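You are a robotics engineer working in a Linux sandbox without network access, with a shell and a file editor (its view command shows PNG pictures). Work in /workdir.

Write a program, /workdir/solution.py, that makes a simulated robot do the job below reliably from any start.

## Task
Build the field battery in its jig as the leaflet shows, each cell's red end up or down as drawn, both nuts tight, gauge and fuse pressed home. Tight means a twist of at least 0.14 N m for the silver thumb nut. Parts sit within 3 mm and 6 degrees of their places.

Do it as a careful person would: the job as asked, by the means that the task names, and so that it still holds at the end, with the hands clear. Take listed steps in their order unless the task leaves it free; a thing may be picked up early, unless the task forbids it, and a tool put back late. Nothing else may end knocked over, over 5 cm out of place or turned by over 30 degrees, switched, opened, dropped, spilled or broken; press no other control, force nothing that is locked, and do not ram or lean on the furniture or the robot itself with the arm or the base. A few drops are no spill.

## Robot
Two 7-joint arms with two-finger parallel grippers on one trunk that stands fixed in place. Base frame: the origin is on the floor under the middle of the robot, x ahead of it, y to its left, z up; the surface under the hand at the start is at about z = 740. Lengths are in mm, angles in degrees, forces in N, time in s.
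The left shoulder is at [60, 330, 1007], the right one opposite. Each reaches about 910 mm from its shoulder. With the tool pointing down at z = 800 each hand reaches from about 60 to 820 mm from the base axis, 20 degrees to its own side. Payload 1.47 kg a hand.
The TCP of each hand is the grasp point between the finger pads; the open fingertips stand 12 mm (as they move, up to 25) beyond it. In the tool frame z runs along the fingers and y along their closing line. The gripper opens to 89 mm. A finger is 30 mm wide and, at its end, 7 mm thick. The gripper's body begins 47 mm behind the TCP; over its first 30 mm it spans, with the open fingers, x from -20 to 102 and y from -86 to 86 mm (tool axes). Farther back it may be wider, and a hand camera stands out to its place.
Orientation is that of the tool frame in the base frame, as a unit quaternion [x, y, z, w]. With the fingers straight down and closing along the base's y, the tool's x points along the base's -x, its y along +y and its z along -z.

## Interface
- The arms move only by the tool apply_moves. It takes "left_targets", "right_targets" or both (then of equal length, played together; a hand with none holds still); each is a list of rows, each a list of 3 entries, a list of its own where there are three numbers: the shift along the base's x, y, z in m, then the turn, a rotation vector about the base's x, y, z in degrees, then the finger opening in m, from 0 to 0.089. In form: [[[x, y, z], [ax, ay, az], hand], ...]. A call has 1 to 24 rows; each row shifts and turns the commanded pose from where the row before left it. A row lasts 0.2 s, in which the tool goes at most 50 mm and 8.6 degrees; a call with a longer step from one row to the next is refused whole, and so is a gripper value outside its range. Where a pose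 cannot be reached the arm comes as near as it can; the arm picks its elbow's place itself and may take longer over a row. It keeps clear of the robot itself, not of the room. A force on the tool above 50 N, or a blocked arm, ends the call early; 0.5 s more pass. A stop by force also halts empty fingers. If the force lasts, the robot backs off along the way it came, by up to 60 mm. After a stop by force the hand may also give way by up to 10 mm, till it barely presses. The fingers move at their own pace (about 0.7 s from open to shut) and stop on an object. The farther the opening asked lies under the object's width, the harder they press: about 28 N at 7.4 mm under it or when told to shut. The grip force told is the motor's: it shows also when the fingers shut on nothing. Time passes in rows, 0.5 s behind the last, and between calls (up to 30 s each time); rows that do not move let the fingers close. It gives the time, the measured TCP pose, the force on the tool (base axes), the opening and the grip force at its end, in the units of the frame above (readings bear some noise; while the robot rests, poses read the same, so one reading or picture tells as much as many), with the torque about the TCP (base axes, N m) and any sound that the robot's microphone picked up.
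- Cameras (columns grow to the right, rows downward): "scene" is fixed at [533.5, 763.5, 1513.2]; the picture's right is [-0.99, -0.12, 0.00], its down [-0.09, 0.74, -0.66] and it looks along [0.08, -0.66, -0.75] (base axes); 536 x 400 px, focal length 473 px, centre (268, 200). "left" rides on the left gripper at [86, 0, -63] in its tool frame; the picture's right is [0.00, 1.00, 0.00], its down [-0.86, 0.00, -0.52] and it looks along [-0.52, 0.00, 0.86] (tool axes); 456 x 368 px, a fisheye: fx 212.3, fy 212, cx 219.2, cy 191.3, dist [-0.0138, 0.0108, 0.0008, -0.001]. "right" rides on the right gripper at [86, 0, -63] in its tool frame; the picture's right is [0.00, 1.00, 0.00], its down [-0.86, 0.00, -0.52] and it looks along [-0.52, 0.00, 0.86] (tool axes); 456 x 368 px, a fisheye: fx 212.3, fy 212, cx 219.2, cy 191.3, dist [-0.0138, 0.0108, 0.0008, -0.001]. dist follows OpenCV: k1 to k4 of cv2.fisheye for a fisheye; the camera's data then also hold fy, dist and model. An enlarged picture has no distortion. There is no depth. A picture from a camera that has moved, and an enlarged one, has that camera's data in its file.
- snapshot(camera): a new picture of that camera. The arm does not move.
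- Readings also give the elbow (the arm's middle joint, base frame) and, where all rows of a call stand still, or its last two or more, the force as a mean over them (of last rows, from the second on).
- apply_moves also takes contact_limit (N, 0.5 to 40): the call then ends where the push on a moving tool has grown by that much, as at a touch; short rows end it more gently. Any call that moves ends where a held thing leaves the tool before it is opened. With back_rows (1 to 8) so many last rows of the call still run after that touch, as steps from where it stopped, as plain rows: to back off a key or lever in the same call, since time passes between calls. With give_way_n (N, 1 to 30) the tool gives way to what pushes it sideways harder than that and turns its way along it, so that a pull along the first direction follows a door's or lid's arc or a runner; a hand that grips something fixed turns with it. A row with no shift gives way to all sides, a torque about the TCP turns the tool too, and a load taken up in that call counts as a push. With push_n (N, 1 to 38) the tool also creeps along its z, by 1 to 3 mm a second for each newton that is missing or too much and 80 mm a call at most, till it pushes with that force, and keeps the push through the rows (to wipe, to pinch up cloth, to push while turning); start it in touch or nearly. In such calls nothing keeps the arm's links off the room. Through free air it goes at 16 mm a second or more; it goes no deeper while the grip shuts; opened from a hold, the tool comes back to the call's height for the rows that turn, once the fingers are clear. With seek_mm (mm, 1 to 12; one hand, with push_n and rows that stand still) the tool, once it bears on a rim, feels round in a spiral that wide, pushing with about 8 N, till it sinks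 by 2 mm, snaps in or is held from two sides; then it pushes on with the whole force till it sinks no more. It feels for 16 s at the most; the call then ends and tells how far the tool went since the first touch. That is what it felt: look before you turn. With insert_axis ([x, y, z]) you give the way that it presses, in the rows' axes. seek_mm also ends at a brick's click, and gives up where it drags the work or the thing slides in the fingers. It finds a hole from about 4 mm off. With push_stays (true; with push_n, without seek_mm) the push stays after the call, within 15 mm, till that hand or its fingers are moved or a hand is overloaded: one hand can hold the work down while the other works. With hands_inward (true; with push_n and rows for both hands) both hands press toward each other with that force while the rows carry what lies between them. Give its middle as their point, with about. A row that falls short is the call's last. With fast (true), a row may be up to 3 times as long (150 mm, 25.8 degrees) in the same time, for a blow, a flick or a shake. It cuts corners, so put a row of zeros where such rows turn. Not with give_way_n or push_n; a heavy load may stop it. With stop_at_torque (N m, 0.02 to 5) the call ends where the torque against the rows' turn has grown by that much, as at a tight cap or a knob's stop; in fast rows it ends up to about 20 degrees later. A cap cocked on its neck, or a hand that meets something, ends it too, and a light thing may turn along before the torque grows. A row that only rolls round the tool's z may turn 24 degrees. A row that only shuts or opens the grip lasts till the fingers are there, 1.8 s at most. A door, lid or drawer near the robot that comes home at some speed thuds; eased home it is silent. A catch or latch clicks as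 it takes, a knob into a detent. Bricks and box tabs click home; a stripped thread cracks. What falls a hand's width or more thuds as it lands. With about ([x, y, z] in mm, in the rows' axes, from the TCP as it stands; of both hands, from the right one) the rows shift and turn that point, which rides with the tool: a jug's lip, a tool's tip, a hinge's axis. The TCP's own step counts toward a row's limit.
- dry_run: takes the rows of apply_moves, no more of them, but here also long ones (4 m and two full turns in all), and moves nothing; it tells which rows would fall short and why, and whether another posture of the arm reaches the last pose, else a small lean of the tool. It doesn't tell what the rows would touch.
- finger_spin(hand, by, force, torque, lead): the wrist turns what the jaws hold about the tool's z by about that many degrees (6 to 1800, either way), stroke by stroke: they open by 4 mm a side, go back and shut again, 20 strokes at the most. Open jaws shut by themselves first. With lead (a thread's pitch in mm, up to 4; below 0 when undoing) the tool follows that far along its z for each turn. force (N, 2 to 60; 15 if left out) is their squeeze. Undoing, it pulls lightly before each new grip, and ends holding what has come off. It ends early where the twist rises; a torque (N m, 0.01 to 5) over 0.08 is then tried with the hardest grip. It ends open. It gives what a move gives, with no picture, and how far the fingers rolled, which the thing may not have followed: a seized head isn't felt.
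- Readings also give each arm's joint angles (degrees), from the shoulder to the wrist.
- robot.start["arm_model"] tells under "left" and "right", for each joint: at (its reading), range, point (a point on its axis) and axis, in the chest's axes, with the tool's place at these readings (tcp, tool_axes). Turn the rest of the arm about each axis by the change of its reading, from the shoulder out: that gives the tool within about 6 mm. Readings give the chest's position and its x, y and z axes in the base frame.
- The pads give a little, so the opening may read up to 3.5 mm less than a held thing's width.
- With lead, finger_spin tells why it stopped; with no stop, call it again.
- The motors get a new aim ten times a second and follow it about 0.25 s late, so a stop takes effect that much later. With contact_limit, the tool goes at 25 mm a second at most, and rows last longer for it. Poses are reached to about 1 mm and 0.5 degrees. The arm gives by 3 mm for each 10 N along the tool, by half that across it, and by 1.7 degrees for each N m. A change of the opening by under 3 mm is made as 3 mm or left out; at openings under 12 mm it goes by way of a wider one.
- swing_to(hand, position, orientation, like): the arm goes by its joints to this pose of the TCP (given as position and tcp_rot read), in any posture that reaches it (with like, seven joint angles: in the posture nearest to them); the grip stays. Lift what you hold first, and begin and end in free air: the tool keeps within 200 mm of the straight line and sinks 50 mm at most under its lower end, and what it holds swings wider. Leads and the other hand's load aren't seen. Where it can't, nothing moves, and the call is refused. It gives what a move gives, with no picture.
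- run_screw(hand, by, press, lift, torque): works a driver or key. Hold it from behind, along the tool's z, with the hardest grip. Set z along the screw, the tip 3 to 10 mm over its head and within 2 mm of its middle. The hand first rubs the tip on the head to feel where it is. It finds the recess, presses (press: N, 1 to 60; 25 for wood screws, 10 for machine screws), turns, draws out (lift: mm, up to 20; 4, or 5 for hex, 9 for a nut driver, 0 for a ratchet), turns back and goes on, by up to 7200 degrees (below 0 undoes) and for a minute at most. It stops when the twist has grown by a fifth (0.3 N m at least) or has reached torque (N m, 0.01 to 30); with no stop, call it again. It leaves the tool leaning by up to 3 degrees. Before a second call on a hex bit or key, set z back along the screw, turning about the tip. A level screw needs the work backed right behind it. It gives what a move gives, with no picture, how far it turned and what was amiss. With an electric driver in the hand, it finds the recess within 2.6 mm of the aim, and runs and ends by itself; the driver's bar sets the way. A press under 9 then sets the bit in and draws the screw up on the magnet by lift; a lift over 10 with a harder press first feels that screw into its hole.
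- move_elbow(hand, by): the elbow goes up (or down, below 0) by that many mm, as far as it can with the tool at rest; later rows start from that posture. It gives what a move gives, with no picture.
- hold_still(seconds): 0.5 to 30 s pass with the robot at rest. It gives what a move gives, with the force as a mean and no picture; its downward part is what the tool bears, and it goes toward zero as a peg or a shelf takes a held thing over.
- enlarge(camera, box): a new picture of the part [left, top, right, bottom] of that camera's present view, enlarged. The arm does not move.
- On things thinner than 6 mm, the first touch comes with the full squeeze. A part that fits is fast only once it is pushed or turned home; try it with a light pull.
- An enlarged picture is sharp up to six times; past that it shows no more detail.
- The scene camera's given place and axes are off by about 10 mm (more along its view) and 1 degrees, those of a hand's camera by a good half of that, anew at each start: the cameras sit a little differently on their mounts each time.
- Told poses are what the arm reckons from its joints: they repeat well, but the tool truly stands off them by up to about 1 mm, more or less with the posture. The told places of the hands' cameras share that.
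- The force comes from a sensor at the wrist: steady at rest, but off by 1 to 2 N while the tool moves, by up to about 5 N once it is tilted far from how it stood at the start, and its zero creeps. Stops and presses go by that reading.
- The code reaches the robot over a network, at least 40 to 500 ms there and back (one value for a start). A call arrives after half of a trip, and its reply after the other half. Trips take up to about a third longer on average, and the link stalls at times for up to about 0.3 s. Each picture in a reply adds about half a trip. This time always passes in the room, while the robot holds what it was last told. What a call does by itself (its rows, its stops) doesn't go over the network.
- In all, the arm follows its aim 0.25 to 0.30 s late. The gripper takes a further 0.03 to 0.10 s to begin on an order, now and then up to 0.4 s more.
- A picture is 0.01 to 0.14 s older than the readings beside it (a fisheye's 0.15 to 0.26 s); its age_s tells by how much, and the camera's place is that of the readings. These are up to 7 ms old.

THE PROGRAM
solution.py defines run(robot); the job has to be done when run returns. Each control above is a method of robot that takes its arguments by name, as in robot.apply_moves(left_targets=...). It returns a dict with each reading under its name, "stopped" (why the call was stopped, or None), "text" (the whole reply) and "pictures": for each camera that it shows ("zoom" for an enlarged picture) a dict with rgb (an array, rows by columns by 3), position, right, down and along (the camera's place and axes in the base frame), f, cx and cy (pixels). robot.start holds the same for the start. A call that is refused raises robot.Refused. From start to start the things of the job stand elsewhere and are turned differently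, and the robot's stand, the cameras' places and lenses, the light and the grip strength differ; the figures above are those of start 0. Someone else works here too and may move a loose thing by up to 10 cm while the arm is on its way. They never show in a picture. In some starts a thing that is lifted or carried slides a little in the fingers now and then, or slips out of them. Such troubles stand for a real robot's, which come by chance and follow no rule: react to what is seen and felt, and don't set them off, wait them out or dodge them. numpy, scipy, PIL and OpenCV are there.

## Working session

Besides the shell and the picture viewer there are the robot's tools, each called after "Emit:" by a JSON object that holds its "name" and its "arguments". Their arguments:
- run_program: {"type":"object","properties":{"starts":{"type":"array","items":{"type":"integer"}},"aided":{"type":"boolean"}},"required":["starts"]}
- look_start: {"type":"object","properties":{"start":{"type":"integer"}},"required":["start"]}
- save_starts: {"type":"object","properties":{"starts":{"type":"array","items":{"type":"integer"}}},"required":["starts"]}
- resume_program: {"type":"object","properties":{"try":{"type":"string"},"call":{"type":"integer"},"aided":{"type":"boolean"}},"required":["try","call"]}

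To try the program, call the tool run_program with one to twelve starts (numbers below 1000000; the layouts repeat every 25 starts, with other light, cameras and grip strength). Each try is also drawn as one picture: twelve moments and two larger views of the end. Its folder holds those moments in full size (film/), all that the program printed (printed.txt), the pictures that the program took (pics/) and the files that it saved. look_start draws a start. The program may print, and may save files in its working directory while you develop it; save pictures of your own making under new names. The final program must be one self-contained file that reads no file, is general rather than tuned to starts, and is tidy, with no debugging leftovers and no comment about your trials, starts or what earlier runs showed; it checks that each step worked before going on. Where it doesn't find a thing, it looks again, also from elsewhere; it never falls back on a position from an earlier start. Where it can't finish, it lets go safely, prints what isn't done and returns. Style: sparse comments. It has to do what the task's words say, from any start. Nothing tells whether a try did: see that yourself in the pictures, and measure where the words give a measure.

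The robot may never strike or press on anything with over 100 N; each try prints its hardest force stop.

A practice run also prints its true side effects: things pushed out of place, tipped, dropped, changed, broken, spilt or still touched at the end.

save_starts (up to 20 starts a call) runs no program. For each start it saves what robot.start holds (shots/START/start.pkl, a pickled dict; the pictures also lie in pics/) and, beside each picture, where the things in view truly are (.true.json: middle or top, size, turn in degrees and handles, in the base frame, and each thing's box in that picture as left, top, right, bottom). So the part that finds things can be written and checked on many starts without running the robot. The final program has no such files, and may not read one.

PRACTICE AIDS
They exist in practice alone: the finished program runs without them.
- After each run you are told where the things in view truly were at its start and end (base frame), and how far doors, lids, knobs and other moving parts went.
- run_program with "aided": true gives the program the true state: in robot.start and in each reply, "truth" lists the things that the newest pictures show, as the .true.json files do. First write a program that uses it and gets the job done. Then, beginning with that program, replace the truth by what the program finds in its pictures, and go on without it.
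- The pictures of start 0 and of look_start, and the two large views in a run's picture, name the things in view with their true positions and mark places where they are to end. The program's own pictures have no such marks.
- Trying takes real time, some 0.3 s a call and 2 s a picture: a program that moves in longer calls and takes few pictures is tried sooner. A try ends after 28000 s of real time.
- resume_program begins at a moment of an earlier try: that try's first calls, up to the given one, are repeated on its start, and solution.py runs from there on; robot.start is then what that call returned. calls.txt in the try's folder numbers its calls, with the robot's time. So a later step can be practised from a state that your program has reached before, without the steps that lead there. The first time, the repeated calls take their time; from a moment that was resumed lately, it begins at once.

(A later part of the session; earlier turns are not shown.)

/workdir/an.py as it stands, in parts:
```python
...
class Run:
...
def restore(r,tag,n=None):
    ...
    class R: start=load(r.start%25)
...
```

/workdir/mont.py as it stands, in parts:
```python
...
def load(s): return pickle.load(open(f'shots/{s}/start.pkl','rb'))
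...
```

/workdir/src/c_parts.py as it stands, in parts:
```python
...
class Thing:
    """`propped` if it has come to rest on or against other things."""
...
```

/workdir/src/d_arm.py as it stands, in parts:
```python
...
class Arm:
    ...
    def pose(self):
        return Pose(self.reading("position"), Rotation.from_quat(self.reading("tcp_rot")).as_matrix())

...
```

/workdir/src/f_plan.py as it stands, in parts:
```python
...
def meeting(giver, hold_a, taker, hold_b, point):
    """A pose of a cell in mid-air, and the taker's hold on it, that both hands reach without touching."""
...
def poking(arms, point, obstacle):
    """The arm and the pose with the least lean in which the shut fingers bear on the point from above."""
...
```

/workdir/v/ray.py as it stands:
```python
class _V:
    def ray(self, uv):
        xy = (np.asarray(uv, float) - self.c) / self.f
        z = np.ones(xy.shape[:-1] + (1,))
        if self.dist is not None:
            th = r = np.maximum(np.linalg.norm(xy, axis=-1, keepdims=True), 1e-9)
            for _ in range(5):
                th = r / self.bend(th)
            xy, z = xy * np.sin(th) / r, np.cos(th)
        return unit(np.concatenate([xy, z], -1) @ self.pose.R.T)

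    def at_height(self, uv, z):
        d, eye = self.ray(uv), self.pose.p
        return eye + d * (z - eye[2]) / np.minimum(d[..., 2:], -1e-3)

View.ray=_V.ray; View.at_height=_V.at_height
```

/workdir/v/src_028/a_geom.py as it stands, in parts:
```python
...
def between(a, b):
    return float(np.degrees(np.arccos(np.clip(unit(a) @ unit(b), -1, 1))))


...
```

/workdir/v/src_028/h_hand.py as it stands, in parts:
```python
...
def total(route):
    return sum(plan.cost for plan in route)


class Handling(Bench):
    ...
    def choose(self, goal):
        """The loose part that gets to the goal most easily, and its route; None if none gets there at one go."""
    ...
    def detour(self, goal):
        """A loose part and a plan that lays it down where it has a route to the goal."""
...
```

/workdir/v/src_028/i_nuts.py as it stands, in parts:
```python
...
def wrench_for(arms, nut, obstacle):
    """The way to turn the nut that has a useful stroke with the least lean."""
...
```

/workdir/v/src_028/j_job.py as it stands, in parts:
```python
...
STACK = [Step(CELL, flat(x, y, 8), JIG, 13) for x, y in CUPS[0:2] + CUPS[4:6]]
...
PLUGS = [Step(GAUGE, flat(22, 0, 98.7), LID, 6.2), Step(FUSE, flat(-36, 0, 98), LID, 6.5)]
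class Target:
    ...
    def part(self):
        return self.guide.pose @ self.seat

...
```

```bash
cd /workdir && cat src/h_hand.py src/i_nuts.py
```

```text
# ---------------------------------------------------------------- handling parts

def total(route):
    return sum(plan.cost for plan in route)


class Handling(Bench):
    def route(self, thing, goal, others):
        """One plan that takes the thing to the goal, or two that meet in mid-air; None if there is neither."""
        pick, place = pick_station(thing, others), place_station(goal, others)
        routes = [[cheapest(self.arms, grasps(thing), [pick, place])]]
        if thing.kind is CELL and thing.pose.R[2, 2] * goal.pose.R[2, 2] < -0.5:
            routes = [[cheapest([arm], grasps(thing), [pick]), cheapest([self.other(arm)], grasps(goal), [place])]
                      for arm in self.arms]
        return min((route for route in routes if all(route)), key=total, default=None)

    def choose(self, goal):
        """The loose part that gets to the goal most easily, and its route; None if none gets there at one go."""
        for likeness in (1, 0, -1):
            routes = [(thing, self.route(thing, goal, self.things(but=thing))) for thing in self.loose
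                      if thing.kind is goal.kind and round(thing.pose.R[2, 2] * goal.pose.R[2, 2]) == likeness]
            if any(route for _, route in routes):
                return min((r for r in routes if r[1]), key=lambda r: total(r[1]))
        return None

    def free_places(self, kind, others, most):
        """Poses in which a part can rest on bare table, the handiest places first."""
        cloud = np.concatenate([other.cloud for other in others])
        cloud = cloud[cloud[:, 2] < TABLE + 80, :2]
        spots = (self.frame @ grid((-400, 261), (-240, 61), 0, 20.0)).reshape(-1, 3)
        room = np.array([np.linalg.norm(cloud - spot[:2], axis=1).min() for spot in spots]) - norm(kind.size[:2]) / 2
        cost = np.linalg.norm(spots - [540, 0, TABLE], axis=1) + 8 * np.maximum(0, 45 - room)
        cost[room < 8] = NEVER
        for _ in range(most):
            if cost.min() < NEVER:
                spot = spots[cost.argmin()]
                cost[np.linalg.norm(spots - spot, axis=1) < 70] = NEVER
                yield [kind.resting(rest, *spot[:2], yaw) for rest in kind.rests for yaw in range(0, 360, 45)]

    def detour(self, goal):
        """A loose part and a plan that lays it down where it has a route to the goal."""
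        for thing in (t for t in self.loose if t.kind is goal.kind):
            others = self.things(but=thing)
            pick, holds, found = pick_station(thing, others), grasps(thing), []
            for poses in self.free_places(thing.kind, others, 6):
                for staged in (Thing(thing.kind, pose) for pose in poses):
                    plan = cheapest(self.arms, holds, [pick, pick_station(staged, others)])
                    onward = plan and self.route(staged, goal, others)
                    if onward:
                        found.append([plan, *onward])
                if found:
                    return thing, min(found, key=total)[0]
        self.loose = [t for t in self.loose if t.kind is not goal.kind]
        raise Trouble(f"there is no way to bring a {goal.kind.name} to its place")

    def sight(self, arm, thing, span):
        """Measure a thing again from where the hand now is; returns the picture, or None if it is not there."""
        view, covers = take_grey(arm.zoom(thing.cloud, 6 + 2 * span), self.frame), self.things(but=thing)
        turns = [0] if stands_round(thing) else np.linspace(-span, span, 9)
        seen = sweep(view, Thing(thing.kind, thing.pose), turns, span, covers)
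        settle([view], seen, (5, 5, 0, 0, 0, 5), (6, 4, 3, 2), covers)
        log(f"s{agreement([view], seen, covers, 2):.2f}")
        if agreement([view], seen, covers, 2) < 0.45:
            return None
        thing.pose = seen.pose
        return view

    def pick(self, plan, thing):
        arm, grasp, stop = plan.arm, plan.grasp, plan.stops[0]
        thing.pose, arm.opening = stop.part, stop.opening
        pose = thing.pose @ grasp.hold
        log("\npick", thing.kind.name, arm.side, round(plan.cost, 1), "tilt", round(between(pose.R[:, 2], -Z)))
        self.travel(arm, raised(pose))
        self.loose.remove(thing)
        self.lost = thing
        clearance = thing.middle[2] + thing.extent[2] / 2 + 8 - hand(pose, stop.opening).bottom
        for span, upper, lower in ((7, clearance + 15, clearance), (2.5, clearance, 3), (2, 3, 2)):
            view = self.sight(arm, thing, span)
            if not view:
                raise Trouble(f"the {thing.kind.name} is not where it was")
            turned = span > 5 and thing.kind in (CELL, GAUGE, FUSE) and other_way_round(view, thing, self.things())
            if turned:
                self.loose.append(turned)
                self.lost = None
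                raise Trouble(f"the {thing.kind.name} lies the other way round")
            pose = thing.pose @ grasp.hold
            arm.move(pose.shifted(Z * upper), pose.shifted(Z * lower), rest=2, contact_limit=6)
            if not arm.at(pose.shifted(Z * lower)):
                raise Trouble(f"something is in the way to the {thing.kind.name}")
        if arm.move(pose, step=1, contact_limit=3)["stopped"]:
            arm.move(arm.aim.shifted(Z * 1.2))
        view = arm.close_on(grasp.width) and self.sight(arm, thing, 2)
        if not view:
            arm.grip(stop.opening)
            raise Trouble(f"the fingers missed the {thing.kind.name}")
        arm.load = Load(arm, thing, view)
        self.lost = None
        arm.move(arm.aim.shifted(Z * 20), step=10)
        self.rise(arm)

    def lower(self, arm, pose):
        """Let the held part down until it bears; returns how far that is above the tool's `pose`."""
        if arm.pose.p[2] - pose.p[2] > 4:
            arm.move(arm.aim.shifted(Z * (pose.p[2] + 3 - arm.pose.p[2])), step=2.5, contact_limit=5)
        if arm.pose.p[2] - pose.p[2] < 4.5:
            arm.move(arm.aim.shifted(Z * (pose.p[2] - 4 - arm.pose.p[2])), step=1, contact_limit=3)
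        log("end", round(arm.pose.p[2] - pose.p[2], 1))
        return arm.pose.p[2] - pose.p[2]

    def put_down(self, arm, stop):
        log("put down")
        self.travel(arm, self.above(arm, stop.part @ arm.load.hold))
        arm.load.check(arm.zoom(arm.carried().cloud))
        arm.move((stop.part @ arm.load.hold).shifted(Z * 15), step=20)
        self.lower(arm, stop.part @ arm.load.hold)
        self.loose.append(Thing(arm.load.kind, stop.part))
        arm.let_go(stop.opening)
        self.rise(arm)

    def lay_aside(self, arm):
        """Lay whatever the hand holds on a free part of the table."""
        kind, others = arm.load.kind, self.things()
        for poses in self.free_places(kind, others, 12):
            stations = [pick_station(Thing(kind, pose.shifted(Z * lift) @ turn), others)
                        for pose in poses for turn in kind.likenesses()[:2] for lift in (0, 6)]
            plans = [cheapest([arm], [Grasp(arm.load.hold, arm.width + 1, 0)], [station]) for station in stations]
            if any(plans):
                return self.put_down(arm, min(filter(None, plans), key=lambda plan: plan.cost).stops[0])
        raise Trouble(f"there is no place to lay the {kind.name} down")

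    def empty(self, arm):
        """Lay the hand's load aside or, failing that, set it down right below."""
        if arm.load:
            with suppress(Trouble):
                self.lay_aside(arm)
        if arm.load:
            arm.move(arm.pose.shifted(Z * (TABLE - 3 - arm.carried().bottom)), step=4, contact_limit=3)
            arm.let_go(arm.width + 12)
            self.rise(arm)

    def hand_over(self, giver, taker, grasp):
        """Pass a cell from one hand to the other, which takes it by its other end."""
        points = sorted((self.frame @ [x, -110, 250] for x in range(-150, 251, 50)), key=lambda p: abs(p[1]))
        found = next(filter(None, (meeting(giver, giver.load.hold, taker, grasp.hold, p) for p in points[:4])), None)
        if not found:
            raise Trouble("the hands cannot meet")
        given, taken = found
        self.travel(giver, given @ giver.load.hold)
        giver.load.check(giver.zoom(giver.carried().cloud))
        away = unit(given.R[:, 2] * (grasp.hold.p - CELL.middle)[2])
        cell = Thing(CELL, giver.carried().pose @ given.inv @ taken)
        taker.opening = 34
        self.travel(taker, (cell.pose @ grasp.hold).shifted(110 * away), False)

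        def measure(span):
            view, covers = taker.zoom(cell.cloud, 6 + 2 * span), [hand(giver.pose, giver.width + 1)]
            sweep(view, cell, [0], span, covers, view.pose.R)
            settle([view], cell, (2, 2, 0.5, 1, 1, 0), (8, 6, 4, 3, 2), covers, cell.pose.R)
            log(f"h{agreement([view], cell, covers, 2):.2f}")
            return view

        try:
            for distance, span in ((35, 6), (0, 2)):
                taker.move((cell.pose @ grasp.hold).shifted(distance * away), rest=2, contact_limit=6)
                giver.check_grip()
                measure(span)
            taker.move(cell.pose @ grasp.hold)
            if not taker.close_on(grasp.width):
                raise Trouble("the other hand missed the cell")
        except Trouble:
            taker.grip(34)
            taker.move(taker.pose.shifted(110 * away), step=20)
            raise
        giver.let_go(34)
        giver.play(giver.still(2), loaded=True)
        taker.load = Load(taker, cell, measure(3))
        giver.move(giver.pose.shifted(-110 * away), step=20)
        self.park(giver)

# ---------------------------------------------------------------- turning nuts

PITCH = 0.8
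LID_TOP = TABLE + 96.5
TIGHT, FIRM = 0.15, 0.2


class Wrench:
    """A hand that turns a nut about its stud in strokes, from the yaw `first` clockwise to `last`."""

    def __init__(self, arm, nut, tilt):
        self.arm, self.nut = arm, nut
        R, corner = tool([0, 0, 0], 0, tilt).R, [-15.5, 0, tip_depth(NUT.size[0])]
        self.hold = Pose([min(7, tilt / 2) - 15.5, 0, 3] - R @ corner, R)
        self.first = self.last = self.yaw = self.zero = 0.0

    def pose(self, yaw):
        lead = PITCH * wrap(yaw - (self.first + self.last) / 2) / 360
        return flat(*self.nut.pose.p[:2], LID_TOP + lead, yaw) @ self.hold

    def widen(self, obstacle):
        """Find the widest stroke that the arm reaches, and return its angle."""
        arm, heading = self.arm, azimuth(self.nut.middle - self.arm.shoulder)
        good = np.array([yaw for yaw in heading + np.arange(-120, 121, 5)
                         if 280 < arm.stretch(self.pose(yaw)) < REACH - 4 and hand(self.pose(yaw), 34).gap(obstacle) > 8])
        run = max(np.split(good, np.flatnonzero(np.diff(good) > 6) + 1), key=len)
        if len(run) < 2:
            return 0.0
        self.yaw, half = (run[0] + run[-1]) / 2, min(80, (run[-1] - run[0]) / 2)
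        self.first, self.last = self.yaw + half, self.yaw - half
        poses = [self.pose(self.first), self.pose(self.last), raised(self.pose(self.yaw))]
        return 2 * half * all(arm.stretch(p) < REACH and arm.posture(p) is not None for p in poses)

    def turn(self, yaw, **options):
        path = [self.pose(a) for a in np.linspace(self.yaw, yaw, int(abs(yaw - self.yaw) / 8) + 2)[1:]]
        stopped = self.arm.move(*path, loaded=self.arm.opening < NUT.size[0], **options)["stopped"]
        middle = (self.first + self.last) / 2
        self.yaw = middle + wrap(self.arm.pose.yaw - middle) if stopped else yaw
        return stopped

    def twist(self):
        lever = (self.arm.pose.p - self.nut.middle) / 1000
        return self.arm.reading("moment")[2] + np.cross(lever, self.arm.force)[2] - self.zero

    def regrip(self, opening):
        self.arm.grip(30)
        self.turn(self.first, rest=3)
        self.zero += self.twist()
        self.arm.grip(opening)
        if abs(self.arm.width - NUT.size[0] + 1) > 3:
            self.arm.grip(34)
            raise Trouble("the nut is not between the fingers")

    @property
    def is_down(self):
        """Whether the nut has had about the turns that bring it down on the lid."""
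        return self.nut.pose.p[2] < LID_TOP + 1.5

    def run_down(self, most=8 * 360):
        """Turn with a light grip until the nut bears or has gone `most` degrees."""
        turned, snags = 0.0, 0
        while turned < most - 1:
            self.regrip(NUT.size[0] - 5)
            stopped = self.turn(max(self.last, self.first + turned - most), stop_at_torque=0.09)
            turned += self.first - self.yaw
            self.nut.pose.p[2] = max(LID_TOP, self.nut.pose.p[2] - PITCH * (self.first - self.yaw) / 360)
            log(f"{self.first - self.yaw:.0f}{'!' if stopped else ''}/{norm(self.arm.force):.0f}")
            if stopped and self.is_down:
                break
            snags = snags + 1 if stopped else 0
            if snags > 2:
                raise Trouble("a nut sticks on its stud")
        log("ran", round(turned))

    def start(self):
        """Turn the nut well onto its thread, short of the lid."""
        height = self.nut.pose.p[2]
        self.run_down((height - LID_TOP - 1) / PITCH * 360)
        if not self.arm.is_anchored(2):
            self.nut.pose.p[2] = height
            raise Trouble("a nut does not catch its thread")

    def wring(self):
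        """One stroke with the hardest grip, in small steps; returns the greatest twist met."""
        self.regrip(0)
        peak = 0.0
        while self.yaw - 3 >= self.last and peak < FIRM:
            self.turn(self.yaw - 3)
            peak = max(peak, self.twist())
        log(f"wrung {self.first - self.yaw:.0f} {peak:.2f} {self.arm.reading('grasp_force')}")
        return peak

    def tighten(self):
        peaks = []
        while len(peaks) < 8:
            peaks.append(self.wring())
            if peaks[-1] >= FIRM or sum(peak >= TIGHT for peak in peaks) >= 3:
                return
            if peaks[-1] < 0.06:
                self.run_down(4 * 360)
        raise Trouble("a nut does not get tight")


def wrench_for(arms, nut, obstacle):
    """The way to turn the nut that has a useful stroke with the least lean."""
    for least in (90, 40):
        for tilt in range(0, 36, 5):
            wrenches = [Wrench(arm, nut, tilt) for arm in arms]
            strokes = [wrench.widen(obstacle) for wrench in wrenches]
            if max(strokes) >= least:
                return wrenches[int(np.argmax(strokes))]
    raise Trouble("no hand can turn the nut")
```

```bash
cd /workdir && cat src/j_job.py; cat hook.py probe.py resume.py sub.py an.py mk.sh
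```

```text
# ---------------------------------------------------------------- the job

class Step:
    """A part, its seat in the jig, the part that guides it, and how far above its seat it meets that part."""

    def __init__(self, kind, seat, guide, entry):
        self.kind, self.seat, self.guide, self.entry = kind, seat, guide, entry


STACK = [Step(CELL, flat(x, y, 8), JIG, 13) for x, y in CUPS[0:2] + CUPS[4:6]]
STACK += [Step(CELL, Pose([x, y, 73], OVERTURNED), JIG, 13) for x, y in CUPS[2:4] + CUPS[6:8]]
STACK += [Step(FRAME, flat(0, 0, 60), JIG, 48.5)]
STACK += [Step(kind, flat(x, 0, 73), FRAME, 5) for kind, x in ((RED, -54), (BLUE, 0), (BLACK, 54))]
STACK += [Step(LID, flat(0, 0, 87), JIG, 21.5)]
STACK += [Step(NUT, flat(x, 0, 101.5), LID, 7) for x in (-STUD, STUD)]
PLUGS = [Step(GAUGE, flat(22, 0, 98.7), LID, 6.2), Step(FUSE, flat(-36, 0, 98), LID, 6.5)]


class Target:
    """Where the held part has to go; it follows the part that guides it as that is measured anew."""

    def __init__(self, arm, part, guide, entry):
        self.arm, self.entry = arm, entry
        self.guide = Thing(guide.kind, guide.pose)
        self.seat = guide.pose.inv @ part

    @property
    def part(self):
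        return self.guide.pose @ self.seat

    def over(self, height):
        return (self.part @ self.arm.load.hold).shifted(Z * height)

    @property
    def height(self):
        return self.arm.pose.p[2] - self.over(0).p[2]


def persist(action, *arguments):
    """Try an action up to three times."""
    for _ in range(2):
        try:
            return action(*arguments)
        except Trouble as trouble:
            log("\nTROUBLE", trouble)
            continue
    return action(*arguments)


class Job(Handling):
    def align(self, arm, target):
        """Measure the held part and the part that guides it in one picture."""
        guide, wide = target.guide, arm.load.kind.size[0] > 100
        view = arm.zoom(np.r_[arm.carried().cloud, guide.cloud if wide else square(target.part, 0, 0, 45, 35)])
        arm.load.check(view)
        covers = [arm.carried()] + [t for t in self.things() if t.kind is not guide.kind]
        slack = (2, 2, 1, 0.1, 0.1, 1) if wide else (2, 2, 0, 0, 0, 1)
        starts = [guide, sweep(view, Thing(guide.kind, guide.pose), [0], 2.5, covers)]
        fits = [settle([view], start, slack, covers=covers) for start in starts]
        guide.pose = max(fits, key=lambda fit: agreement([view], fit, covers, 1.5)).pose
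        log(f"a{agreement([view], guide, covers, 1.5):.2f}")

    def approach(self, arm, target):
        """Bring the held part to just above its mouth."""
        self.align(arm, target)
        arm.move(target.over(target.entry + 15), target.over(target.entry + 5), rest=2, contact_limit=6)
        self.align(arm, target)
        arm.move(target.over(target.entry + 3))

    def drop_in(self, arm, target):
        self.approach(arm, target)
        arm.move(target.over(target.entry - 4), step=1, contact_limit=3)
        log("in", round(target.height - target.entry, 1))
        if target.height > target.entry - 2.5:
            arm.play(arm.still(2), push_n=8, seek_mm=3, insert_axis=[0, 0, -1])
            log("SEEK", (arm.pose.p - target.over(0).p).round(1))
        return self.lower(arm, target.over(0)) < target.entry / 2

    def over_studs(self, arm, target):
        """Feel a long part onto the studs, one end after the other."""
        aside = -75 * self.frame.R[:, 1] - 35 * unit(target.over(0).R[:, 0] * [1, 1, 0])
        self.travel(arm, self.above(arm, target.over(target.entry + 20).shifted(aside)))
        self.align(arm, target)
        arm.move(target.over(target.entry + 20))
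        tips = target.part.shifted(Z * target.entry)
        far = X * np.sign((tips.inv @ (arm.pose @ CAMERA.p))[0])

        def pose(a, b):
            a, b = a + far * STUD, b - far * STUD
            return tips @ Pose(a, rot(unit(np.cross(far, a - b)) * between(far, a - b))) @ Pose(-far * STUD) @ arm.load.hold

        def sinks(up, down):
            arm.move(up, step=3, rest=3)
            free = arm.force
            arm.move(down, step=1.5, rest=4)
            log(f"t{(arm.force - free)[2]:.1f}")
            if arm.force[2] - free[2] < 0.8:
                return True
            arm.move(up, step=3, rest=2)
            arm.load.check(arm.zoom(arm.carried().cloud))
            return False

        rings = [(0, 0)] + [(rot([0, 0, 360 * i / n]) @ X * r)[:2] for r, n in ((0.9, 6), (1.8, 12)) for i in range(n)]
        for x, y in rings:
            if sinks(pose([x, y, 2.5], [x, y, 9]), pose([x, y, -3], [x, y, 3.5])):
                for swing in (0, 0.8, -0.8, 1.6, -1.6, 2.4, -2.4):
                    if sinks(pose([x, y, -3], [x, y + swing, 2.5]), pose([x, y, -3], [x, y + swing, -3])):
                        return self.lower(arm, target.over(0)) < 3
        return False

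    def push_in(self, arm, target):
        self.approach(arm, target)
        arm.bear_down(19, target.over(-4).p[2])
        if target.height > target.entry - 2.5:
            arm.play(arm.still(2), push_n=19, seek_mm=2, insert_axis=[0, 0, -1])
            log("SEEK", (arm.pose.p - target.over(0).p).round(1))
        return target.height < 2.5 and arm.is_anchored(2.5)

    def insert(self, arm, stop, step):
        target = Target(arm, stop.part, next(t for t in self.things() if t.kind is step.guide), step.entry)
        way = self.over_studs if step.kind in (FRAME, LID) else self.push_in if step in PLUGS else self.drop_in
        for _ in range(3):
            if way != self.over_studs:
                self.travel(arm, self.above(arm, target.over(step.entry + 20)))
            if way(arm, target):
                self.built.append(Thing(step.kind, stop.part))
                arm.let_go(stop.opening)
                self.rise(arm)
                return self.confirm(arm, self.built[-1])
            arm.move(arm.aim.shifted(Z * (step.entry + 8 - target.height)), step=5)
        raise Trouble(f"the {step.kind.name} does not go into its place")

    def confirm(self, arm, part):
        """Look whether a part has stayed where it was put; if it does not show, whether it lies near by."""
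        place = part.pose
        if not self.sight(arm, part, 2):
            log("UNSEEN")
            self.built.remove(part)
            self.look_round(part)
            if not self.missing(part.kind):
                raise Trouble(f"the {part.kind.name} did not stay in its place")
            self.built.append(part)
        part.pose = place

    def fit(self, step):
        """Put one part in its place, and put right what goes wrong on the way."""
        goal = Thing(step.kind, self.jig.pose @ step.seat)
        for tries_left in range(5, -1, -1):
            try:
                found = self.choose(goal)
                if not found:
                    thing, plan = self.detour(goal)
                    self.pick(plan, thing)
                    self.put_down(plan.arm, plan.stops[1])
                    continue
                thing, (first, *rest) = found
                last = rest[0] if rest else first
                self.pick(first, thing)
                if rest:
                    self.hand_over(first.arm, last.arm, last.grasp)
                return self.insert(last.arm, last.stops[-1], step)
            except Trouble as trouble:
                log("\nTROUBLE", trouble)
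                note("trouble", self)
                if not tries_left:
                    raise
                self.recover(trouble)
        raise Trouble(f"the {step.kind.name} does not get to its place")

    def recover(self, trouble):
        """Empty the hands and find again what has gone astray."""
        for arm in self.arms:
            self.rise(arm)
        for arm in self.arms:
            self.empty(arm)
        lost, self.lost = getattr(trouble, "part", self.lost), None
        if lost:
            self.look_round(lost)
        self.search()

    def work_nut(self, nut, actions):
        """Bring the fingers down round a nut on its stud and turn it as the actions say."""
        wrench = wrench_for(self.arms, nut, self.leaflet.cloud)
        arm = wrench.arm
        log("\nnut", arm.side, round(between(wrench.hold.R[:, 2], -Z)), round(wrench.first - wrench.last))
        arm.opening = 34
        self.travel(arm, raised(wrench.pose(wrench.yaw)))
        try:
            for height, span in ((19, 3), (0, 2)):
                if not self.sight(arm, nut, span):
                    raise Trouble("a nut is not on its stud")
                if arm.move(wrench.pose(wrench.yaw).shifted(Z * height), rest=2, contact_limit=5)["stopped"]:
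                    raise Trouble("something is in the way to a nut")
            try:
                for action in actions:
                    action(wrench)
            finally:
                arm.grip(34)
                wrench.turn((wrench.first + wrench.last) / 2)
        finally:
            self.rise(arm)

    def fasten(self):
        """Draw the nuts down in turn, as one alone would tip the lid up."""
        a, b = (thing for thing in self.built if thing.kind is NUT)
        for nut, actions in ((a, [Wrench.start]), (b, [Wrench.run_down]), (a, [Wrench.run_down, Wrench.tighten]),
                             (b, [Wrench.tighten]), (a, [Wrench.tighten])):
            persist(self.work_nut, nut, actions)

    def press_home(self, part):
        """Press on a plug with the shut fingers until it sinks no more."""
        top = part.pose @ (Z * part.kind.size[2])
        arm, pose = poking(self.arms, top, self.leaflet.cloud)
        arm.opening = 0
        self.travel(arm, raised(pose))
        arm.move(pose.shifted(Z * 12), step=10, rest=2)
        arm.move(pose.shifted(-4 * Z), step=1.5, contact_limit=2)
        pressed = arm.bear_down(24, pose.p[2] - 6)
        height = arm.pose.p[2] - pose.p[2]
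        log("\npress", arm.side, round(between(pose.R[:, 2], -Z)), round(height, 1))
        self.rise(arm)
        if not pressed or height > 2:
            raise Trouble(f"the {part.kind.name} does not go home")

    def plug(self, step):
        self.fit(step)
        persist(self.press_home, self.built[-1])

    def inspect(self):
        arm = self.handiest(self.frame.p)
        self.look_from(arm, (0, -90, 290), (0, 0, 95))
        for part in self.built[-4:]:
            if not self.sight(arm, part, 2):
                raise Trouble(f"the {part.kind.name} does not show in its place")

    def tasks(self):
        return [("finding the parts", self.survey),
                *((step.kind.name, partial(self.fit, step)) for step in STACK),
                ("tightening the nuts", self.fasten),
                *((step.kind.name, partial(self.plug, step)) for step in PLUGS),
                ("the last look", self.inspect)]

    def withdraw(self):
        """Put down what the hands still hold and take them clear."""
        for action in (self.rise, self.empty, self.park) if self.frame else ():
            for arm in self.arms:
                with suppress(Trouble):
                    action(arm)


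def run(robot):
    job = Job(robot)
    tasks = job.tasks()
    for done, (_, task) in enumerate(tasks):
        try:
            task()
        except Exception as trouble:
            print(f"Stopped: {trouble}. Not done: {', '.join(name for name, _ in tasks[done:])}.")
            break
    else:
        print("The battery is built.")
    job.withdraw()


import pickle as _pk, time as _time
LOG=dict(views=[],fits=[],calls=[],marks=[]); _N=[0]; _T0=_time.time()
def _P(p): return (p.p.copy(),p.R.copy())
def _TH(t): return (t.kind.name,)+_P(t.pose)
_call=Link.call
def _hcall(self,name,**a):
    _N[0]+=1
    try: r=_call(self,name,**a)
    except Trouble as e:
        LOG['calls'].append(dict(n=_N[0],name=name,args=a,refused=str(e))); raise
    LOG['calls'].append(dict(n=_N[0],name=name,args=a,reply={k:v for k,v in r.items() if k not in('pictures','arm_model')})); return r
Link.call=_hcall
_view=Arm.view
def _hview(self,pic):
    v=_view(self,pic)
    if pic is not self.lens:
        v.n=_N[0]; LOG['views'].append(dict(n=v.n,side=self.side,pic={k:x for k,x in pic.items() if k!='rgb'},tcp=_P(self.pose),width=self.width,camera=_P(self.camera)))
    return v
Arm.view=_hview
_settle=settle; _QUIET=[0]
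def settle(views,thing,*a,**k):
    b=_TH(thing); r=_settle(views,thing,*a,**k)
    if not _QUIET[0]:
        cov=k.get('covers',a[2] if len(a)>2 else ())
        LOG['fits'].append(dict(at=_N[0],views=[v.n for v in views],before=b,after=_TH(thing),covers=[_TH(c) for c in cov if c is not thing],slack=a[0] if a else k.get('slack')))
    return r
_find=find
def find(*a,**k):
    _QUIET[0]+=1
    try: return _find(*a,**k)
    finally: _QUIET[0]-=1
def log(*a):
    LOG['text']=LOG.get('text','')+' '.join(str(x) for x in a)+' '
    if a and str(a[0]).startswith('\n'): LOG['text']+=f'@{_N[0]} '
def note(tag,job=None,**k):
    st=None if job is None or job.frame is None else dict(frame=_P(job.frame),fixed=[_TH(t) for t in job.fixed],loose=[_TH(t) for t in job.loose],built=[_TH(t) for t in job.built],done=getattr(job,'done',0),lost=job.lost and _TH(job.lost),arms=[dict(camera=_P(a.camera),opening=a.opening,load=a.load and dict(kind=a.load.kind.name,hold=_P(a.load.hold),width=a.load.width)) for a in job.arms])
    LOG['marks'].append(dict(n=_N[0],tag=tag,state=st,wall=_time.time()-_T0,**k)); dump()
def dump(): _pk.dump(LOG,open('log.pkl','wb'))
_RES=None
def begin(robot):
    if _RES is None:
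        LOG['start']={k:v for k,v in robot.start.items() if k!='pictures'}; LOG['lens']={s:{k:v for k,v in robot.start['pictures'][s].items() if k!='rgb'} for s in('left','right')}
        return Job(robot),0
    S=_RES['start']; LOG['start']={k:v for k,v in S.items() if k!='pictures'}; LOG['lens']={s:dict(p) for s,p in S['pictures'].items()}
    for p in S['pictures'].values(): p['rgb']=np.zeros((368,456,3),np.uint8)
    class R:
        start=S
        def __getattr__(s,n): return getattr(robot,n)
    b=Job(R()); b.link.state=_RES['last']; st=_RES['mark']['state']; _N[0]=_RES['mark']['n']
    K={k.name:k for k in list(globals().values()) if isinstance(k,Kind)}
    b.frame=Pose(*st['frame']); b.fixed,b.loose,b.built=([Thing(K[t[0]],Pose(t[1],t[2])) for t in st[k]] for k in('fixed','loose','built')); b.jig,b.leaflet=b.fixed[:2]
    for a,s in zip(b.arms,st['arms']):
        a.camera=Pose(*s['camera']); a.opening=s['opening']; a.aim=a.pose; L=s['load']
        if L: a.load=Load.__new__(Load); a.load.__dict__.update(arm=a,kind=K[L['kind']],hold=Pose(*L['hold']),look=K[L['kind']],width=L['width'])
    b.done=st['done']
    note('survey',b); return b,b.done
def run(robot):
    b,k=begin(robot)
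    try:
        for i,(name,task) in list(enumerate(b.tasks()))[k:]:
            if i==19: log('\nlast')
            task(); b.done=i+1; note('survey' if i==0 else f'step{i}',b)
        print('DONE')
    except Trouble as e: print('GAVE UP at',len(b.built),e); log('\nGAVE UP',e); note('end',b)
    except Exception:
        import traceback; log('\n',traceback.format_exc()); note('end',b); print('CRASH',traceback.format_exc()[-300:]); return
    try: b.withdraw()
    finally: dump()
"resume.py run start tag probe -> solution.py with the state of that mark built in; prints the call number"
from an import *
import base64,zlib
r=Run(int(sys.argv[1]),int(sys.argv[2])); m=[m for m in r.marks if m['tag']==sys.argv[3]][-1]
st=dict(r.log['start']); st.pop('truth',None)
st['pictures']=r.log.get('lens') or {s:{k:v for k,v in [v for v in r.log['views'] if v['side']==s][0]['pic'].items()} for s in('left','right')}
last=[c['reply'] for k,c in r.calls.items() if k<=m['n'] and 'left_position' in c.get('reply',{})][-1]; last={k:v for k,v in last.items() if k not in('truth','text')}
def plain(x): return x.tolist() if isinstance(x,(np.ndarray,np.generic)) else {k:plain(v) for k,v in x.items()} if isinstance(x,dict) else [plain(v) for v in x] if isinstance(x,(list,tuple)) else x
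open('v/state.py','w').write('\n_RES='+repr(plain(dict(start=st,mark=m,last=last)))+'\n')
os.system(f'./mk.sh hook.py v/state.py {sys.argv[4]}'); print('call',m['n'])
A,B,P,D,E,F,G,H='src/a_geom.py src/b_view.py src/c_parts.py src/d_arm.py src/e_find.py src/f_plan.py src/g_bench.py src/h_hand.py'.split(); I,J='src/i_nuts.py','src/j_job.py'
def sub(f,a,b):
    s=open(f).read(); assert s.count(a)==1,(f,s.count(a),a); open(f,'w').write(s.replace(a,b))
def cut(f,a,b,new):
    "replace from the start of a up to the start of b"
    s=open(f).read(); i=s.index(a); j=s.index(b,i+1) if b else len(s); open(f,'w').write(s[:i]+new+s[j:])
from dev import *
KINDS={k.name:k for k in list(globals().values()) if isinstance(k,Kind)}
exec(open('/workdir/v/ray.py').read()); KINDS['hand']=hand_kind(19); KINDS['fingers']=fingers_kind(88.8); os.system('rm -f v/z.png v/y.png')
NAMES={'lithium cell':CELL,'orange frame':FRAME,'red contact block':RED,'blue contact block':BLUE,'black contact block':BLACK,'pack lid':LID,'silver thumb nut':NUT,'pack fuse':FUSE}
def TH(t): return Thing(KINDS[t[0]],Pose(t[1],t[2]))
def truth(s):
    T={}
    for c in ['scene','left','right']:
        for t in json.load(open(f'/workdir/shots/{s%25}/pics/000_{c}.true.json'))['things']: T[(t['name'],tuple(t['centre']))]=t
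    return list(T.values())
class Run:
    def __init__(s,n,start=None):
        s.dir=glob.glob(f'/workdir/runs/{n:03d}*')[0] if start is None else f'/workdir/runs/{n:03d}_start{start}'
        s.start=start; s.log=pickle.load(open(s.dir+'/log.pkl','rb')); s.V={v['n']:v for v in s.log['views']}; s.calls={c['n']:c for c in s.log['calls']}; s.marks=s.log['marks']; s.fits=s.log['fits']
    def view(s,n,camera=None):
        v=s.V[n]; f=sorted((f for f in glob.glob(f'{s.dir}/pics/*.png') if '/000_' not in f),key=lambda f:int(f.split('/')[-1].split('_')[0]))[::-1][list(s.V)[::-1].index(n)]
        pic=dict(v['pic'],rgb=cv2.imread(f)[...,::-1].copy()); t=Pose(*v['tcp'])
        w=View(pic,t@(camera or (Pose(*v['camera']) if 'camera' in v else CAMERA.nudged(v['mount']))),[Thing(hand_kind(round(v['width']+1),False),t)]); w.n=n; w.tcp=t; w.side=v['side']; return w
    def tcp(s,n,side):
        r=s.calls[n]['reply']; return Pose(r[side+'_position'],Rotation.from_quat(r[side+'_tcp_rot']).as_matrix())
    def trace(s,a=0,b=9999):
        for n,c in s.calls.items():
            if a<=n<=b:
                for m in s.marks:
                    if m['n']==n-1: print('  --',m['tag'])
                A=c['args']; r=c.get('reply',{})
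                if c['name'] in('enlarge','snapshot'): print(n,c['name']); continue
                side='left' if 'left_targets' in A or A.get('hand')=='left' else 'right'; rows=A.get(side+'_targets',[])
                o={k:v for k,v in A.items() if not k.endswith('targets') and k not in('hand','position','orientation','like')}
                d=np.sum([x[0] for x in rows],0)*1000 if rows else np.zeros(3); w=np.sum([x[1] for x in rows],0) if rows else np.zeros(3)
                if not r: print(n,c['name'],'REFUSED',c['refused']); continue
                L=lambda v,k=1: ','.join(f'{x:.{k}f}' for x in v)
                print(n,c['name'][:5],side[0],len(rows),f"d={L(d)} w={norm(w):.0f} g={rows[-1][2]*1000 if rows else 0:.0f}",o or '',f"> {L(r[side+'_position'])} F={L(r[side+'_wrist_force'])} M={L(r[side+'_moment'],2)} w={r[side+'_gripper_width']} g={r[side+'_grasp_force']}",(r['stopped'] or '')[:70])
    def show(s,ns,cols=3,scale=1,gamma=.8,out='v/z.png',overlay=True):
        ims=[]
        for n in ns:
            v=s.view(n); F=[f for f in s.fits if n in f['views']] if overlay else []; im=draw(v,[],scale,gamma=gamma,label=str(n))
            for f in F:
                P,uv,_=visible_edges(v,TH(f['after']),[TH(c) for c in f['covers']])
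                for u in uv: cv2.circle(im,tuple(np.round(((u+.5)*scale-.5)*8).astype(int)),4,(0,255,255),-1,cv2.LINE_AA,3)
            ims.append(im)
        save(out,mont(ims,cols))
    def stock(s):
        st=[m for m in s.marks if m['tag']=='survey'][0]['state']; T=truth(s.start); J=Pose(*st['frame']); out=f'{s.start} J{J.p[:2].round(1)}{J.yaw:.1f}'
        for t,d in zip(st['fixed']+st['loose'],st['dbg']):
            t=TH(t); tt=[u for u in T if NAMES[u['name']] is t.kind]
            e=min([np.r_[t.middle-u['centre']+(t.kind is LID)*4.5*Z,abs(between(t.pose.R[:,2],Z)-u['tilt'])] for u in tt],key=norm) if tt else None
            if d: out+=f' {t.kind.name[:3]}{d[0]}'+('' if e is None else f'/{norm(e):.0f}' if norm(e)<5 else f'/BAD{norm(e):.0f}{(J.inv@t.middle).round()[:2]}')
        print(out)
def restore(r,tag,n=None):
    "an offline Job in the state of a mark"
    m=[m for m in r.marks if m['tag']==tag][-1]; st=m['state']
    class R: start=load(r.start%25)
    b=Job(R); b.frame=Pose(*st['frame']); b.fixed,b.loose,b.built=([TH(t) for t in st[k]] for k in('fixed','loose','built')); b.jig,b.leaflet=b.fixed[:2]
    for a,s in zip(b.arms,st['arms']): a.camera=Pose(*s['camera']) if 'camera' in s else CAMERA.nudged(s['mount']); a.opening=s['opening']
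    b.link.state=[c['reply'] for k,c in r.calls.items() if k<=(n or m['n']) and 'left_position' in c.get('reply',{})][-1]
    return b
#!/bin/bash
cd /workdir; cat src/*.py "$@" > solution.py
```

```bash
cd /workdir && cat dev.py; echo ------; cat t27.py; echo ------; cat t14.py; echo -----; cat tr.py; cat tx.py; ls runs | tail -30; cat probe2.py
```

```text
import glob,pickle,sys,os,json,time
for f in sorted(glob.glob('/workdir/src/*.py')): exec(compile(open(f).read(),f,'exec'))
def log(*a): print(*a,end=' ')
def note(*a): pass
from mont import mont,save,load
np.set_printoptions(precision=2,suppress=True,linewidth=200)
def rundir(n,s=''): return glob.glob(f'/workdir/runs/{n:03d}*{s}')[0] if s=='' else f'/workdir/runs/{n:03d}_start{s}'
def getlog(n,s=''): return pickle.load(open(rundir(n,s)+'/log.pkl','rb'))
def draw(view,things,scale=2,covers=(),gamma=1,label=None):
    im=cv2.resize((255*(view.rgb/255.)**gamma).astype(np.uint8),None,fx=scale,fy=scale,interpolation=cv2.INTER_CUBIC)
    for t in things:
        P,uv,n=visible_edges(view,t,covers)
        for u in uv: cv2.circle(im,tuple(np.round(((u+.5)*scale-.5)*8).astype(int)),5,(0,255,255),-1,cv2.LINE_AA,3)
    if label: cv2.putText(im,label,(3,14),0,.5,(255,255,0),1)
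    return im
def ortho(view,pose,xr,yr,res=0.25):
    xs=np.arange(xr[0],xr[1],res); ys=np.arange(yr[1],yr[0],-res)
    G=np.stack(np.meshgrid(xs,ys),-1); G=np.concatenate([G,0*G[...,:1]],-1)
    return cv2.remap(view.rgb,view.project(pose@G).astype(np.float32),None,cv2.INTER_CUBIC)
------
"swings, stops and the postures"
from an import *
for s in map(int,sys.argv[2:]):
    r=Run(int(sys.argv[1]),s); o=[]; t0=0
    for n,c in r.calls.items():
        R=c.get('reply',{}); A=c['args']
        if 'refused' in c: o.append(f"{n} REFUSED {c['refused'][:160]}")
        elif c['name']=='swing_to':
            q=np.array(R[A['hand']+'_joint angles']); d=abs(q-A['like']).max()
            if d>8 or R['stopped']: o.append(f"{n} swing off {d:.0f} {q.round()} {np.round(A['like'])} {R['stopped']}")
        elif R.get('stopped') and not any(k in A for k in('contact_limit','stop_at_torque','push_n')): o.append(f"{n} {R['stopped'][:120]}")
        for side in('left','right'):
            if side+'_elbow' in R and (side+'_targets' in A) and (R[side+'_elbow'][2]<1080 or abs(np.array(R[side+'_joint angles'])[[0,2,4,6]]).max()>168) and n>t0+12: t0=n; o.append(f"{n} {side} {np.round(R[side+'_joint angles'])} el{R[side+'_elbow'][2]:.0f}")
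    print(s,sum(c['name']=='swing_to' for c in r.calls.values()),'swings',*o,sep='\n   ' if o else ' ')
------
"error of the sights against the truth, in the hand's level axes (ahead, across), by distance"
from an import *
def errs(r):
    out=[]
    for f in r.fits:
        if tuple(f['slack'] or ())!=(5,5,0,0,0,5): continue
        n=f['views'][0]; t=TH(f['after']); T=[u for u in r.calls[n]['reply'].get('truth',[]) if NAMES.get(u['name']) is t.kind]
        if not T: continue
        e=min((t.middle-u['centre'] for u in T),key=lambda e:norm(e[:2]))
        if norm(e[:2])>8: continue
        v=r.V[n]; tcp=Pose(*v['tcp']); across=unit(tcp.R[:,1]*[1,1,0]); ahead=np.cross(Z,across)
        out.append((v['side'],n,t.kind.name,norm((tcp@CAMERA.p)-t.middle),e@ahead,e@across,between(tcp.R[:,2],-Z)))
    return out
if __name__=='__main__':
  for s in map(int,sys.argv[2:]):
    r=Run(int(sys.argv[1]),s); E=errs(r)
    for side in('left','right'):
        o=f'{s} {side:5}'
        for lo,hi in((0,150),(150,400)):
            a=np.array([e[4:6] for e in E if e[0]==side and lo<e[3]<hi])
            if len(a): o+=f'  n{len(a):3} ahead {np.median(a[:,0]):5.1f}±{a[:,0].std():.1f} across {np.median(a[:,1]):5.1f}±{a[:,1].std():.1f}'
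        print(o)
-----
"tr.py run [starts]: only the lines with events"
import sys,glob,pickle,re
for d in sorted(glob.glob(f'/workdir/runs/{int(sys.argv[1]):03d}_*'),key=lambda d:int(d.split('start')[-1])):
    if len(sys.argv)>2 and d.split('start')[-1] not in sys.argv[2:]: continue
    L=pickle.load(open(d+'/log.pkl','rb')); T=L.get('text','').split('\n'); print('==',d.split('/')[-1],round(L['marks'][-1]['wall']))
    for i,l in enumerate(T):
        nxt=T[i+1] if i+1<len(T) else ''
        if re.search('TROUBLE|GAVE|SLID|SEEK|search|Trace|Error|put down',l) or re.match('TROUBLE|GAVE',nxt) or len(re.findall(r' t-?\d',l))>5:
            l=re.sub(r'(-?[\d.]+:-?\d+/\d+ )+(-?[\d.]+:-?\d+/\d+ )',r'..\2',l); l=re.sub(r'truth \d+','',l); l=re.sub(r'( t-?[\d.]+( m[\d.]+)?){6,}',lambda m:f' taps*{m.group(0).count(" t")}',l); l=re.sub(r'/[01]\.\d\b','',l)
            print('  ',l.replace('0.','.')[:330])
"tx.py run [starts] : the logs of a run"
import sys,glob,pickle
for d in sorted(glob.glob(f'/workdir/runs/{int(sys.argv[1]):03d}_*')):
    if len(sys.argv)>2 and d.split('start')[-1] not in sys.argv[2:]: continue
    L=pickle.load(open(d+'/log.pkl','rb')); print('==',d.split('/')[-1]); print(L.get('text'))
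024_start0
025_start1
025_start11
025_start15
025_start20
025_start21
025_start23
025_start5
025_start6
025_start7
025_start8
026_start21
026_start7
027_start26
027_start30
027_start31
027_start45
027_start48
028_start51
028_start52
028_start53
028_start54
028_start59
028_start60
028_start62
028_start63
028_start64
028_start66
028_start67
028_start68
def run(robot):
    b,k=begin(robot)
    try:
        b.survey(); note('survey',b)
        b.fit(STACK[0]); note('step1',b)
        ups=[t for t in b.loose if t.kind is CELL and t.pose.R[2,2]<.5]
        b.fixed+=ups; b.loose=[t for t in b.loose if t not in ups]; COUNTS[CELL]-=len(ups)
        b.fit(STACK[4]); note('step2',b)
        st=PLUGS[1]; goal=Thing(FUSE,b.jig.pose@st.seat)
        found=b.choose(goal)
        if not found:
            log('\nDETOUR'); thing,plan=b.detour(goal); b.pick(plan,thing); b.put_down(plan.arm,plan.stops[1]); found=b.choose(goal)
        thing,(plan,)=found; b.pick(plan,thing); arm=plan.arm; pose=plan.stops[1].part@arm.load.hold
        b.travel(arm,b.above(arm,pose.shifted(Z*27))); arm.move(pose,step=5); log('at',arm.reading('joint angles'),arm.reading('elbow'),arm.at(pose,1)); arm.snapshot()
        note('end',b)
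    except Trouble as e: print('GAVE UP at',len(b.built),e); log('\nGAVE UP',e); note('end',b)
    except Exception:
        import traceback; log('\n',traceback.format_exc()); note('end',b); print('CRASH',traceback.format_exc()[-300:]); return
    try: b.withdraw()
    finally: dump()
```

```bash
cd /workdir && cat > t33.py <<'E'
"offline: plan the whole job from each recorded survey"
from an import *
def log(*a): pass
import an, dev
dev.log=log
best={}
for d in sorted(glob.glob('runs/0[12]*')):
    try:
        L=pickle.load(open(d+'/log.pkl','rb'))
        m=[m for m in L['marks'] if m['tag']=='survey']
        if m and len(m[0]['state']['loose'])==17: best[int(d.split('start')[-1])%25]=d
    except Exception as e: pass
sel=[int(a) for a in sys.argv[1:]] or sorted(best)
print(sorted(best))
for k in sel:
    d=best[k]; r=Run(int(d[5:8]),int(d.split('start')[-1])); b=restore(r,'survey'); t0=time.time(); o=f'{k} {d[5:]}: '
    try:
      for st in STACK+PLUGS:
        goal=Thing(st.kind,b.jig.pose@st.seat); f=b.choose(goal); tag=''
        if not f:
            thing,plan=b.detour(goal); b.loose.remove(thing); b.loose.append(Thing(st.kind,plan.stops[1].part)); f=b.choose(goal); tag=f'D{plan.arm.side[0]}{plan.cost:.0f}'
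        thing,route=f
        if len(route)>1:
            g,t=route[0].arm,route[1].arm
            points = sorted((b.frame @ [x, -110, 250] for x in range(-150, 251, 50)), key=lambda p: abs(p[1]))
            i=next((i for i,p in enumerate(points[:4]) if meeting(g,route[0].grasp.hold,t,route[1].grasp.hold,p)),None); tag+=f'H{i}'
        p=route[0]; tilt=between((p.stops[0].part@p.grasp.hold).R[:,2],-Z); tilt2=between((route[-1].stops[-1].part@route[-1].grasp.hold).R[:,2],-Z)
        o+=f"{st.kind.name[:2]}{tag}{route[-1].arm.side[0].upper()}{total(route):.0f}"+(f"({tilt:.0f}/{tilt2:.0f})" if max(tilt,tilt2)>35 else '')+' '
        b.loose.remove(thing); b.built.append(Thing(st.kind,route[-1].stops[-1].part))
      for n in b.built[-4:-2]:
        w=wrench_for(b.arms,n,b.leaflet.cloud); o+=f'w{w.first-w.last:.0f} '
      for p in b.built[-2:]: poking(b.arms,p.pose@(Z*p.kind.size[2]),b.leaflet.cloud)
    except Trouble as e: o+=' FAIL '+str(e)
    print(o,f'{time.time()-t0:.0f}s',flush=True)
E
(timeout 560 python t33.py 0 1 2 3 4 5 6 7 8 9 10 > v/o1.txt 2>&1 &) ; timeout 560 python t33.py 11 13 14 15 16 17 18 20 21 23 > v/o2.txt 2>&1; sleep 5; cat v/o1.txt v/o2.txt
```

```text
[0, 1, 2, 3, 4, 5, 6, 7, 8, 9, 10, 11, 13, 14, 15, 16, 17, 18, 20, 21, 23]
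0 012_start0: ceL2 ceL2 ceL2 ceL2 ceL4 ceL4 ceH0R4 ceH0R7(40/20) frR4(40/40) reL5 blL6 blR6 liL7 nuL2 nuL3 gaL3 fuR7(0/90) w160 w160  21s
1 028_start51: ceL1 ceL2 ceL1 ceL2 ceL1 ceL3 ceH0L4 ceH0R9(10/60) frL3 reL5 blL5 blL5 liL5 nuL2 nuL2 gaL2  FAIL there is no way to bring a fuse to its place 30s
2 028_start52: ceR3 ceL2 ceR2 ceL2 ceR3 ceL4 ceH0R4 ceH0R7(40/10) frR3 reR7(40/40) blR6 blR5 liR6 nuL3 nuL4 gaR4 fuR5(0/90) w110 w160  19s
3 028_start53: ceR3 ceL2 ceL2 ceL2 ceR3 ceL4 ceH0R3 ceH0R6 frR3 reL6 blR6 blR5 liR6 nuL3 nuL4 gaR3 fuR5(0/90) w110 w160  19s
4 028_start54: ceR3 ceL2 ceR2 ceL2 ceR3 ceL4 ceH0R3 ceH0R5 frR3 reL6 blR6 blR5 liR6 nuL3 nuL4 gaR4 fuR7(0/90) w100 w160  21s
5 027_start30: ceR3 ceL2 ceR2 ceL2 ceR4 ceL4 ceH0R3 ceH0R8(50/10) frR3 reL6 blR6 blL7 liR6 nuL3 nuL4 gaR3 fuDr6R5(0/90) w110 w160  29s
6 027_start31: ceR2 ceL3 ceR2 ceL3 ceR2 ceL4 ceH0R4 ceH0R6 frR2 reR5 blR5 blR4 liR5 nuR3 nuR4 gaR3 fuR5(0/90) w160 w160  25s
7 025_start7: ceR2 ceR3 ceR2 ceR3 ceR1 ceR4 ceH0R3 ceH0R6 frR2 reR4 blR4 blR5 liR5 nuR2 nuL4(40/40) gaR4 fuL5(0/90) w160 w160  21s
8 025_start8: ceR3 ceL3 ceR2 ceL3 ceR3 ceL4 ceH0R3 ceH0R5 frR3 reR6 blR5 blR5 liR6 nuL3 nuL4 gaR3 fuR15(0/90) w110 w160  21s
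[0, 1, 2, 3, 4, 5, 6, 7, 8, 9, 10, 11, 13, 14, 15, 16, 17, 18, 20, 21, 23]
11 025_start11: ceR3 ceR3 ceR2 ceL3 ceR2 ceR4 ceH0R3 ceH0R5 frR3 reR6 blR5 blR5 liR5 nuR3 nuR3 gaR4(40/40) fuR5(0/90) w110 w160  21s
13 028_start63: ceR3 ceL2 ceL2 ceL2 ceR3 ceL4 ceH0R4 ceH0R8(50/10) frR4 reR7 blR6 blR5 liR6 nuL3 nuL4 gaR6(50/50) fuR7(0/90) w110 w160  20s
14 028_start64: ceR3 ceL2 ceL2 ceL2 ceR3 ceL4 ceH0R4 ceH0R7(50/10) frR3 reL6 blR5 blR5 liR6 nuL3 nuL4(40/40) gaR4 fuR16(0/90) w110 w160  19s
15 025_start15: ceR3 ceL2 ceR2 ceL2 ceR4(45/45) ceL4 ceH0R3 ceH0R8(50/10) frR3 reL6 blR6 blR5 liR6 nuL3 nuL4 gaR6 fuR9(0/90) w100 w160  21s
16 028_start66: ceR3 ceL2 ceL2 ceL2 ceR3 ceL4 ceH0R3 ceH0R5 frR3 reR7 blR6 blR6 liR6 nuL3 nuL4 gaL3 fuDr3R5(0/90) w100 w160  23s
17 028_start67: ceL3 ceL2 ceR2 ceL2 ceL4 ceL4 ceH0R5 ceH0R7 frR4 reR7(40/40) blR6 blR5 liR7 nuL2 nuL3 gaL3 fuR8(0/90) w160 w160  20s
18 028_start68: ceR2 ceR3 ceR2 ceR3 ceR1 ceR3 ceH0R4 ceH0R6(40/0) frR2 reR5 blR4 blR6 liR5 nuR2 nuL4(40/40) gaR4 fuR10(0/90) w160 w160  19s
20 027_start45: ceR3 ceL2 ceL2 ceL2 ceR3 ceL4 ceH0R4 ceH0R7(40/10) frR3 reL6 blR5 blR5 liR6 nuL3 nuL4 gaR4 fuDr5R6(0/90) w120 w160  24s
21 025_start21: ceR3 ceL2 ceL2 ceL2 ceR3 ceL4 ceH0R4 ceH0R9(60/10) frL8(45/45) reL6 blR6 blR5 liR6 nuL3 nuL4 gaDr4L3 fuR5(0/90) w110 w160  23s
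23 027_start48: ceR3 ceL2 ceR2 ceL2 ceR3 ceL4 ceH0R3 ceL6(20/70) frR3 reL6 blR6 blR5 liR6 nuL3 nuL4 gaR4 fuDr7R6(0/90) w110 w160  21s
```

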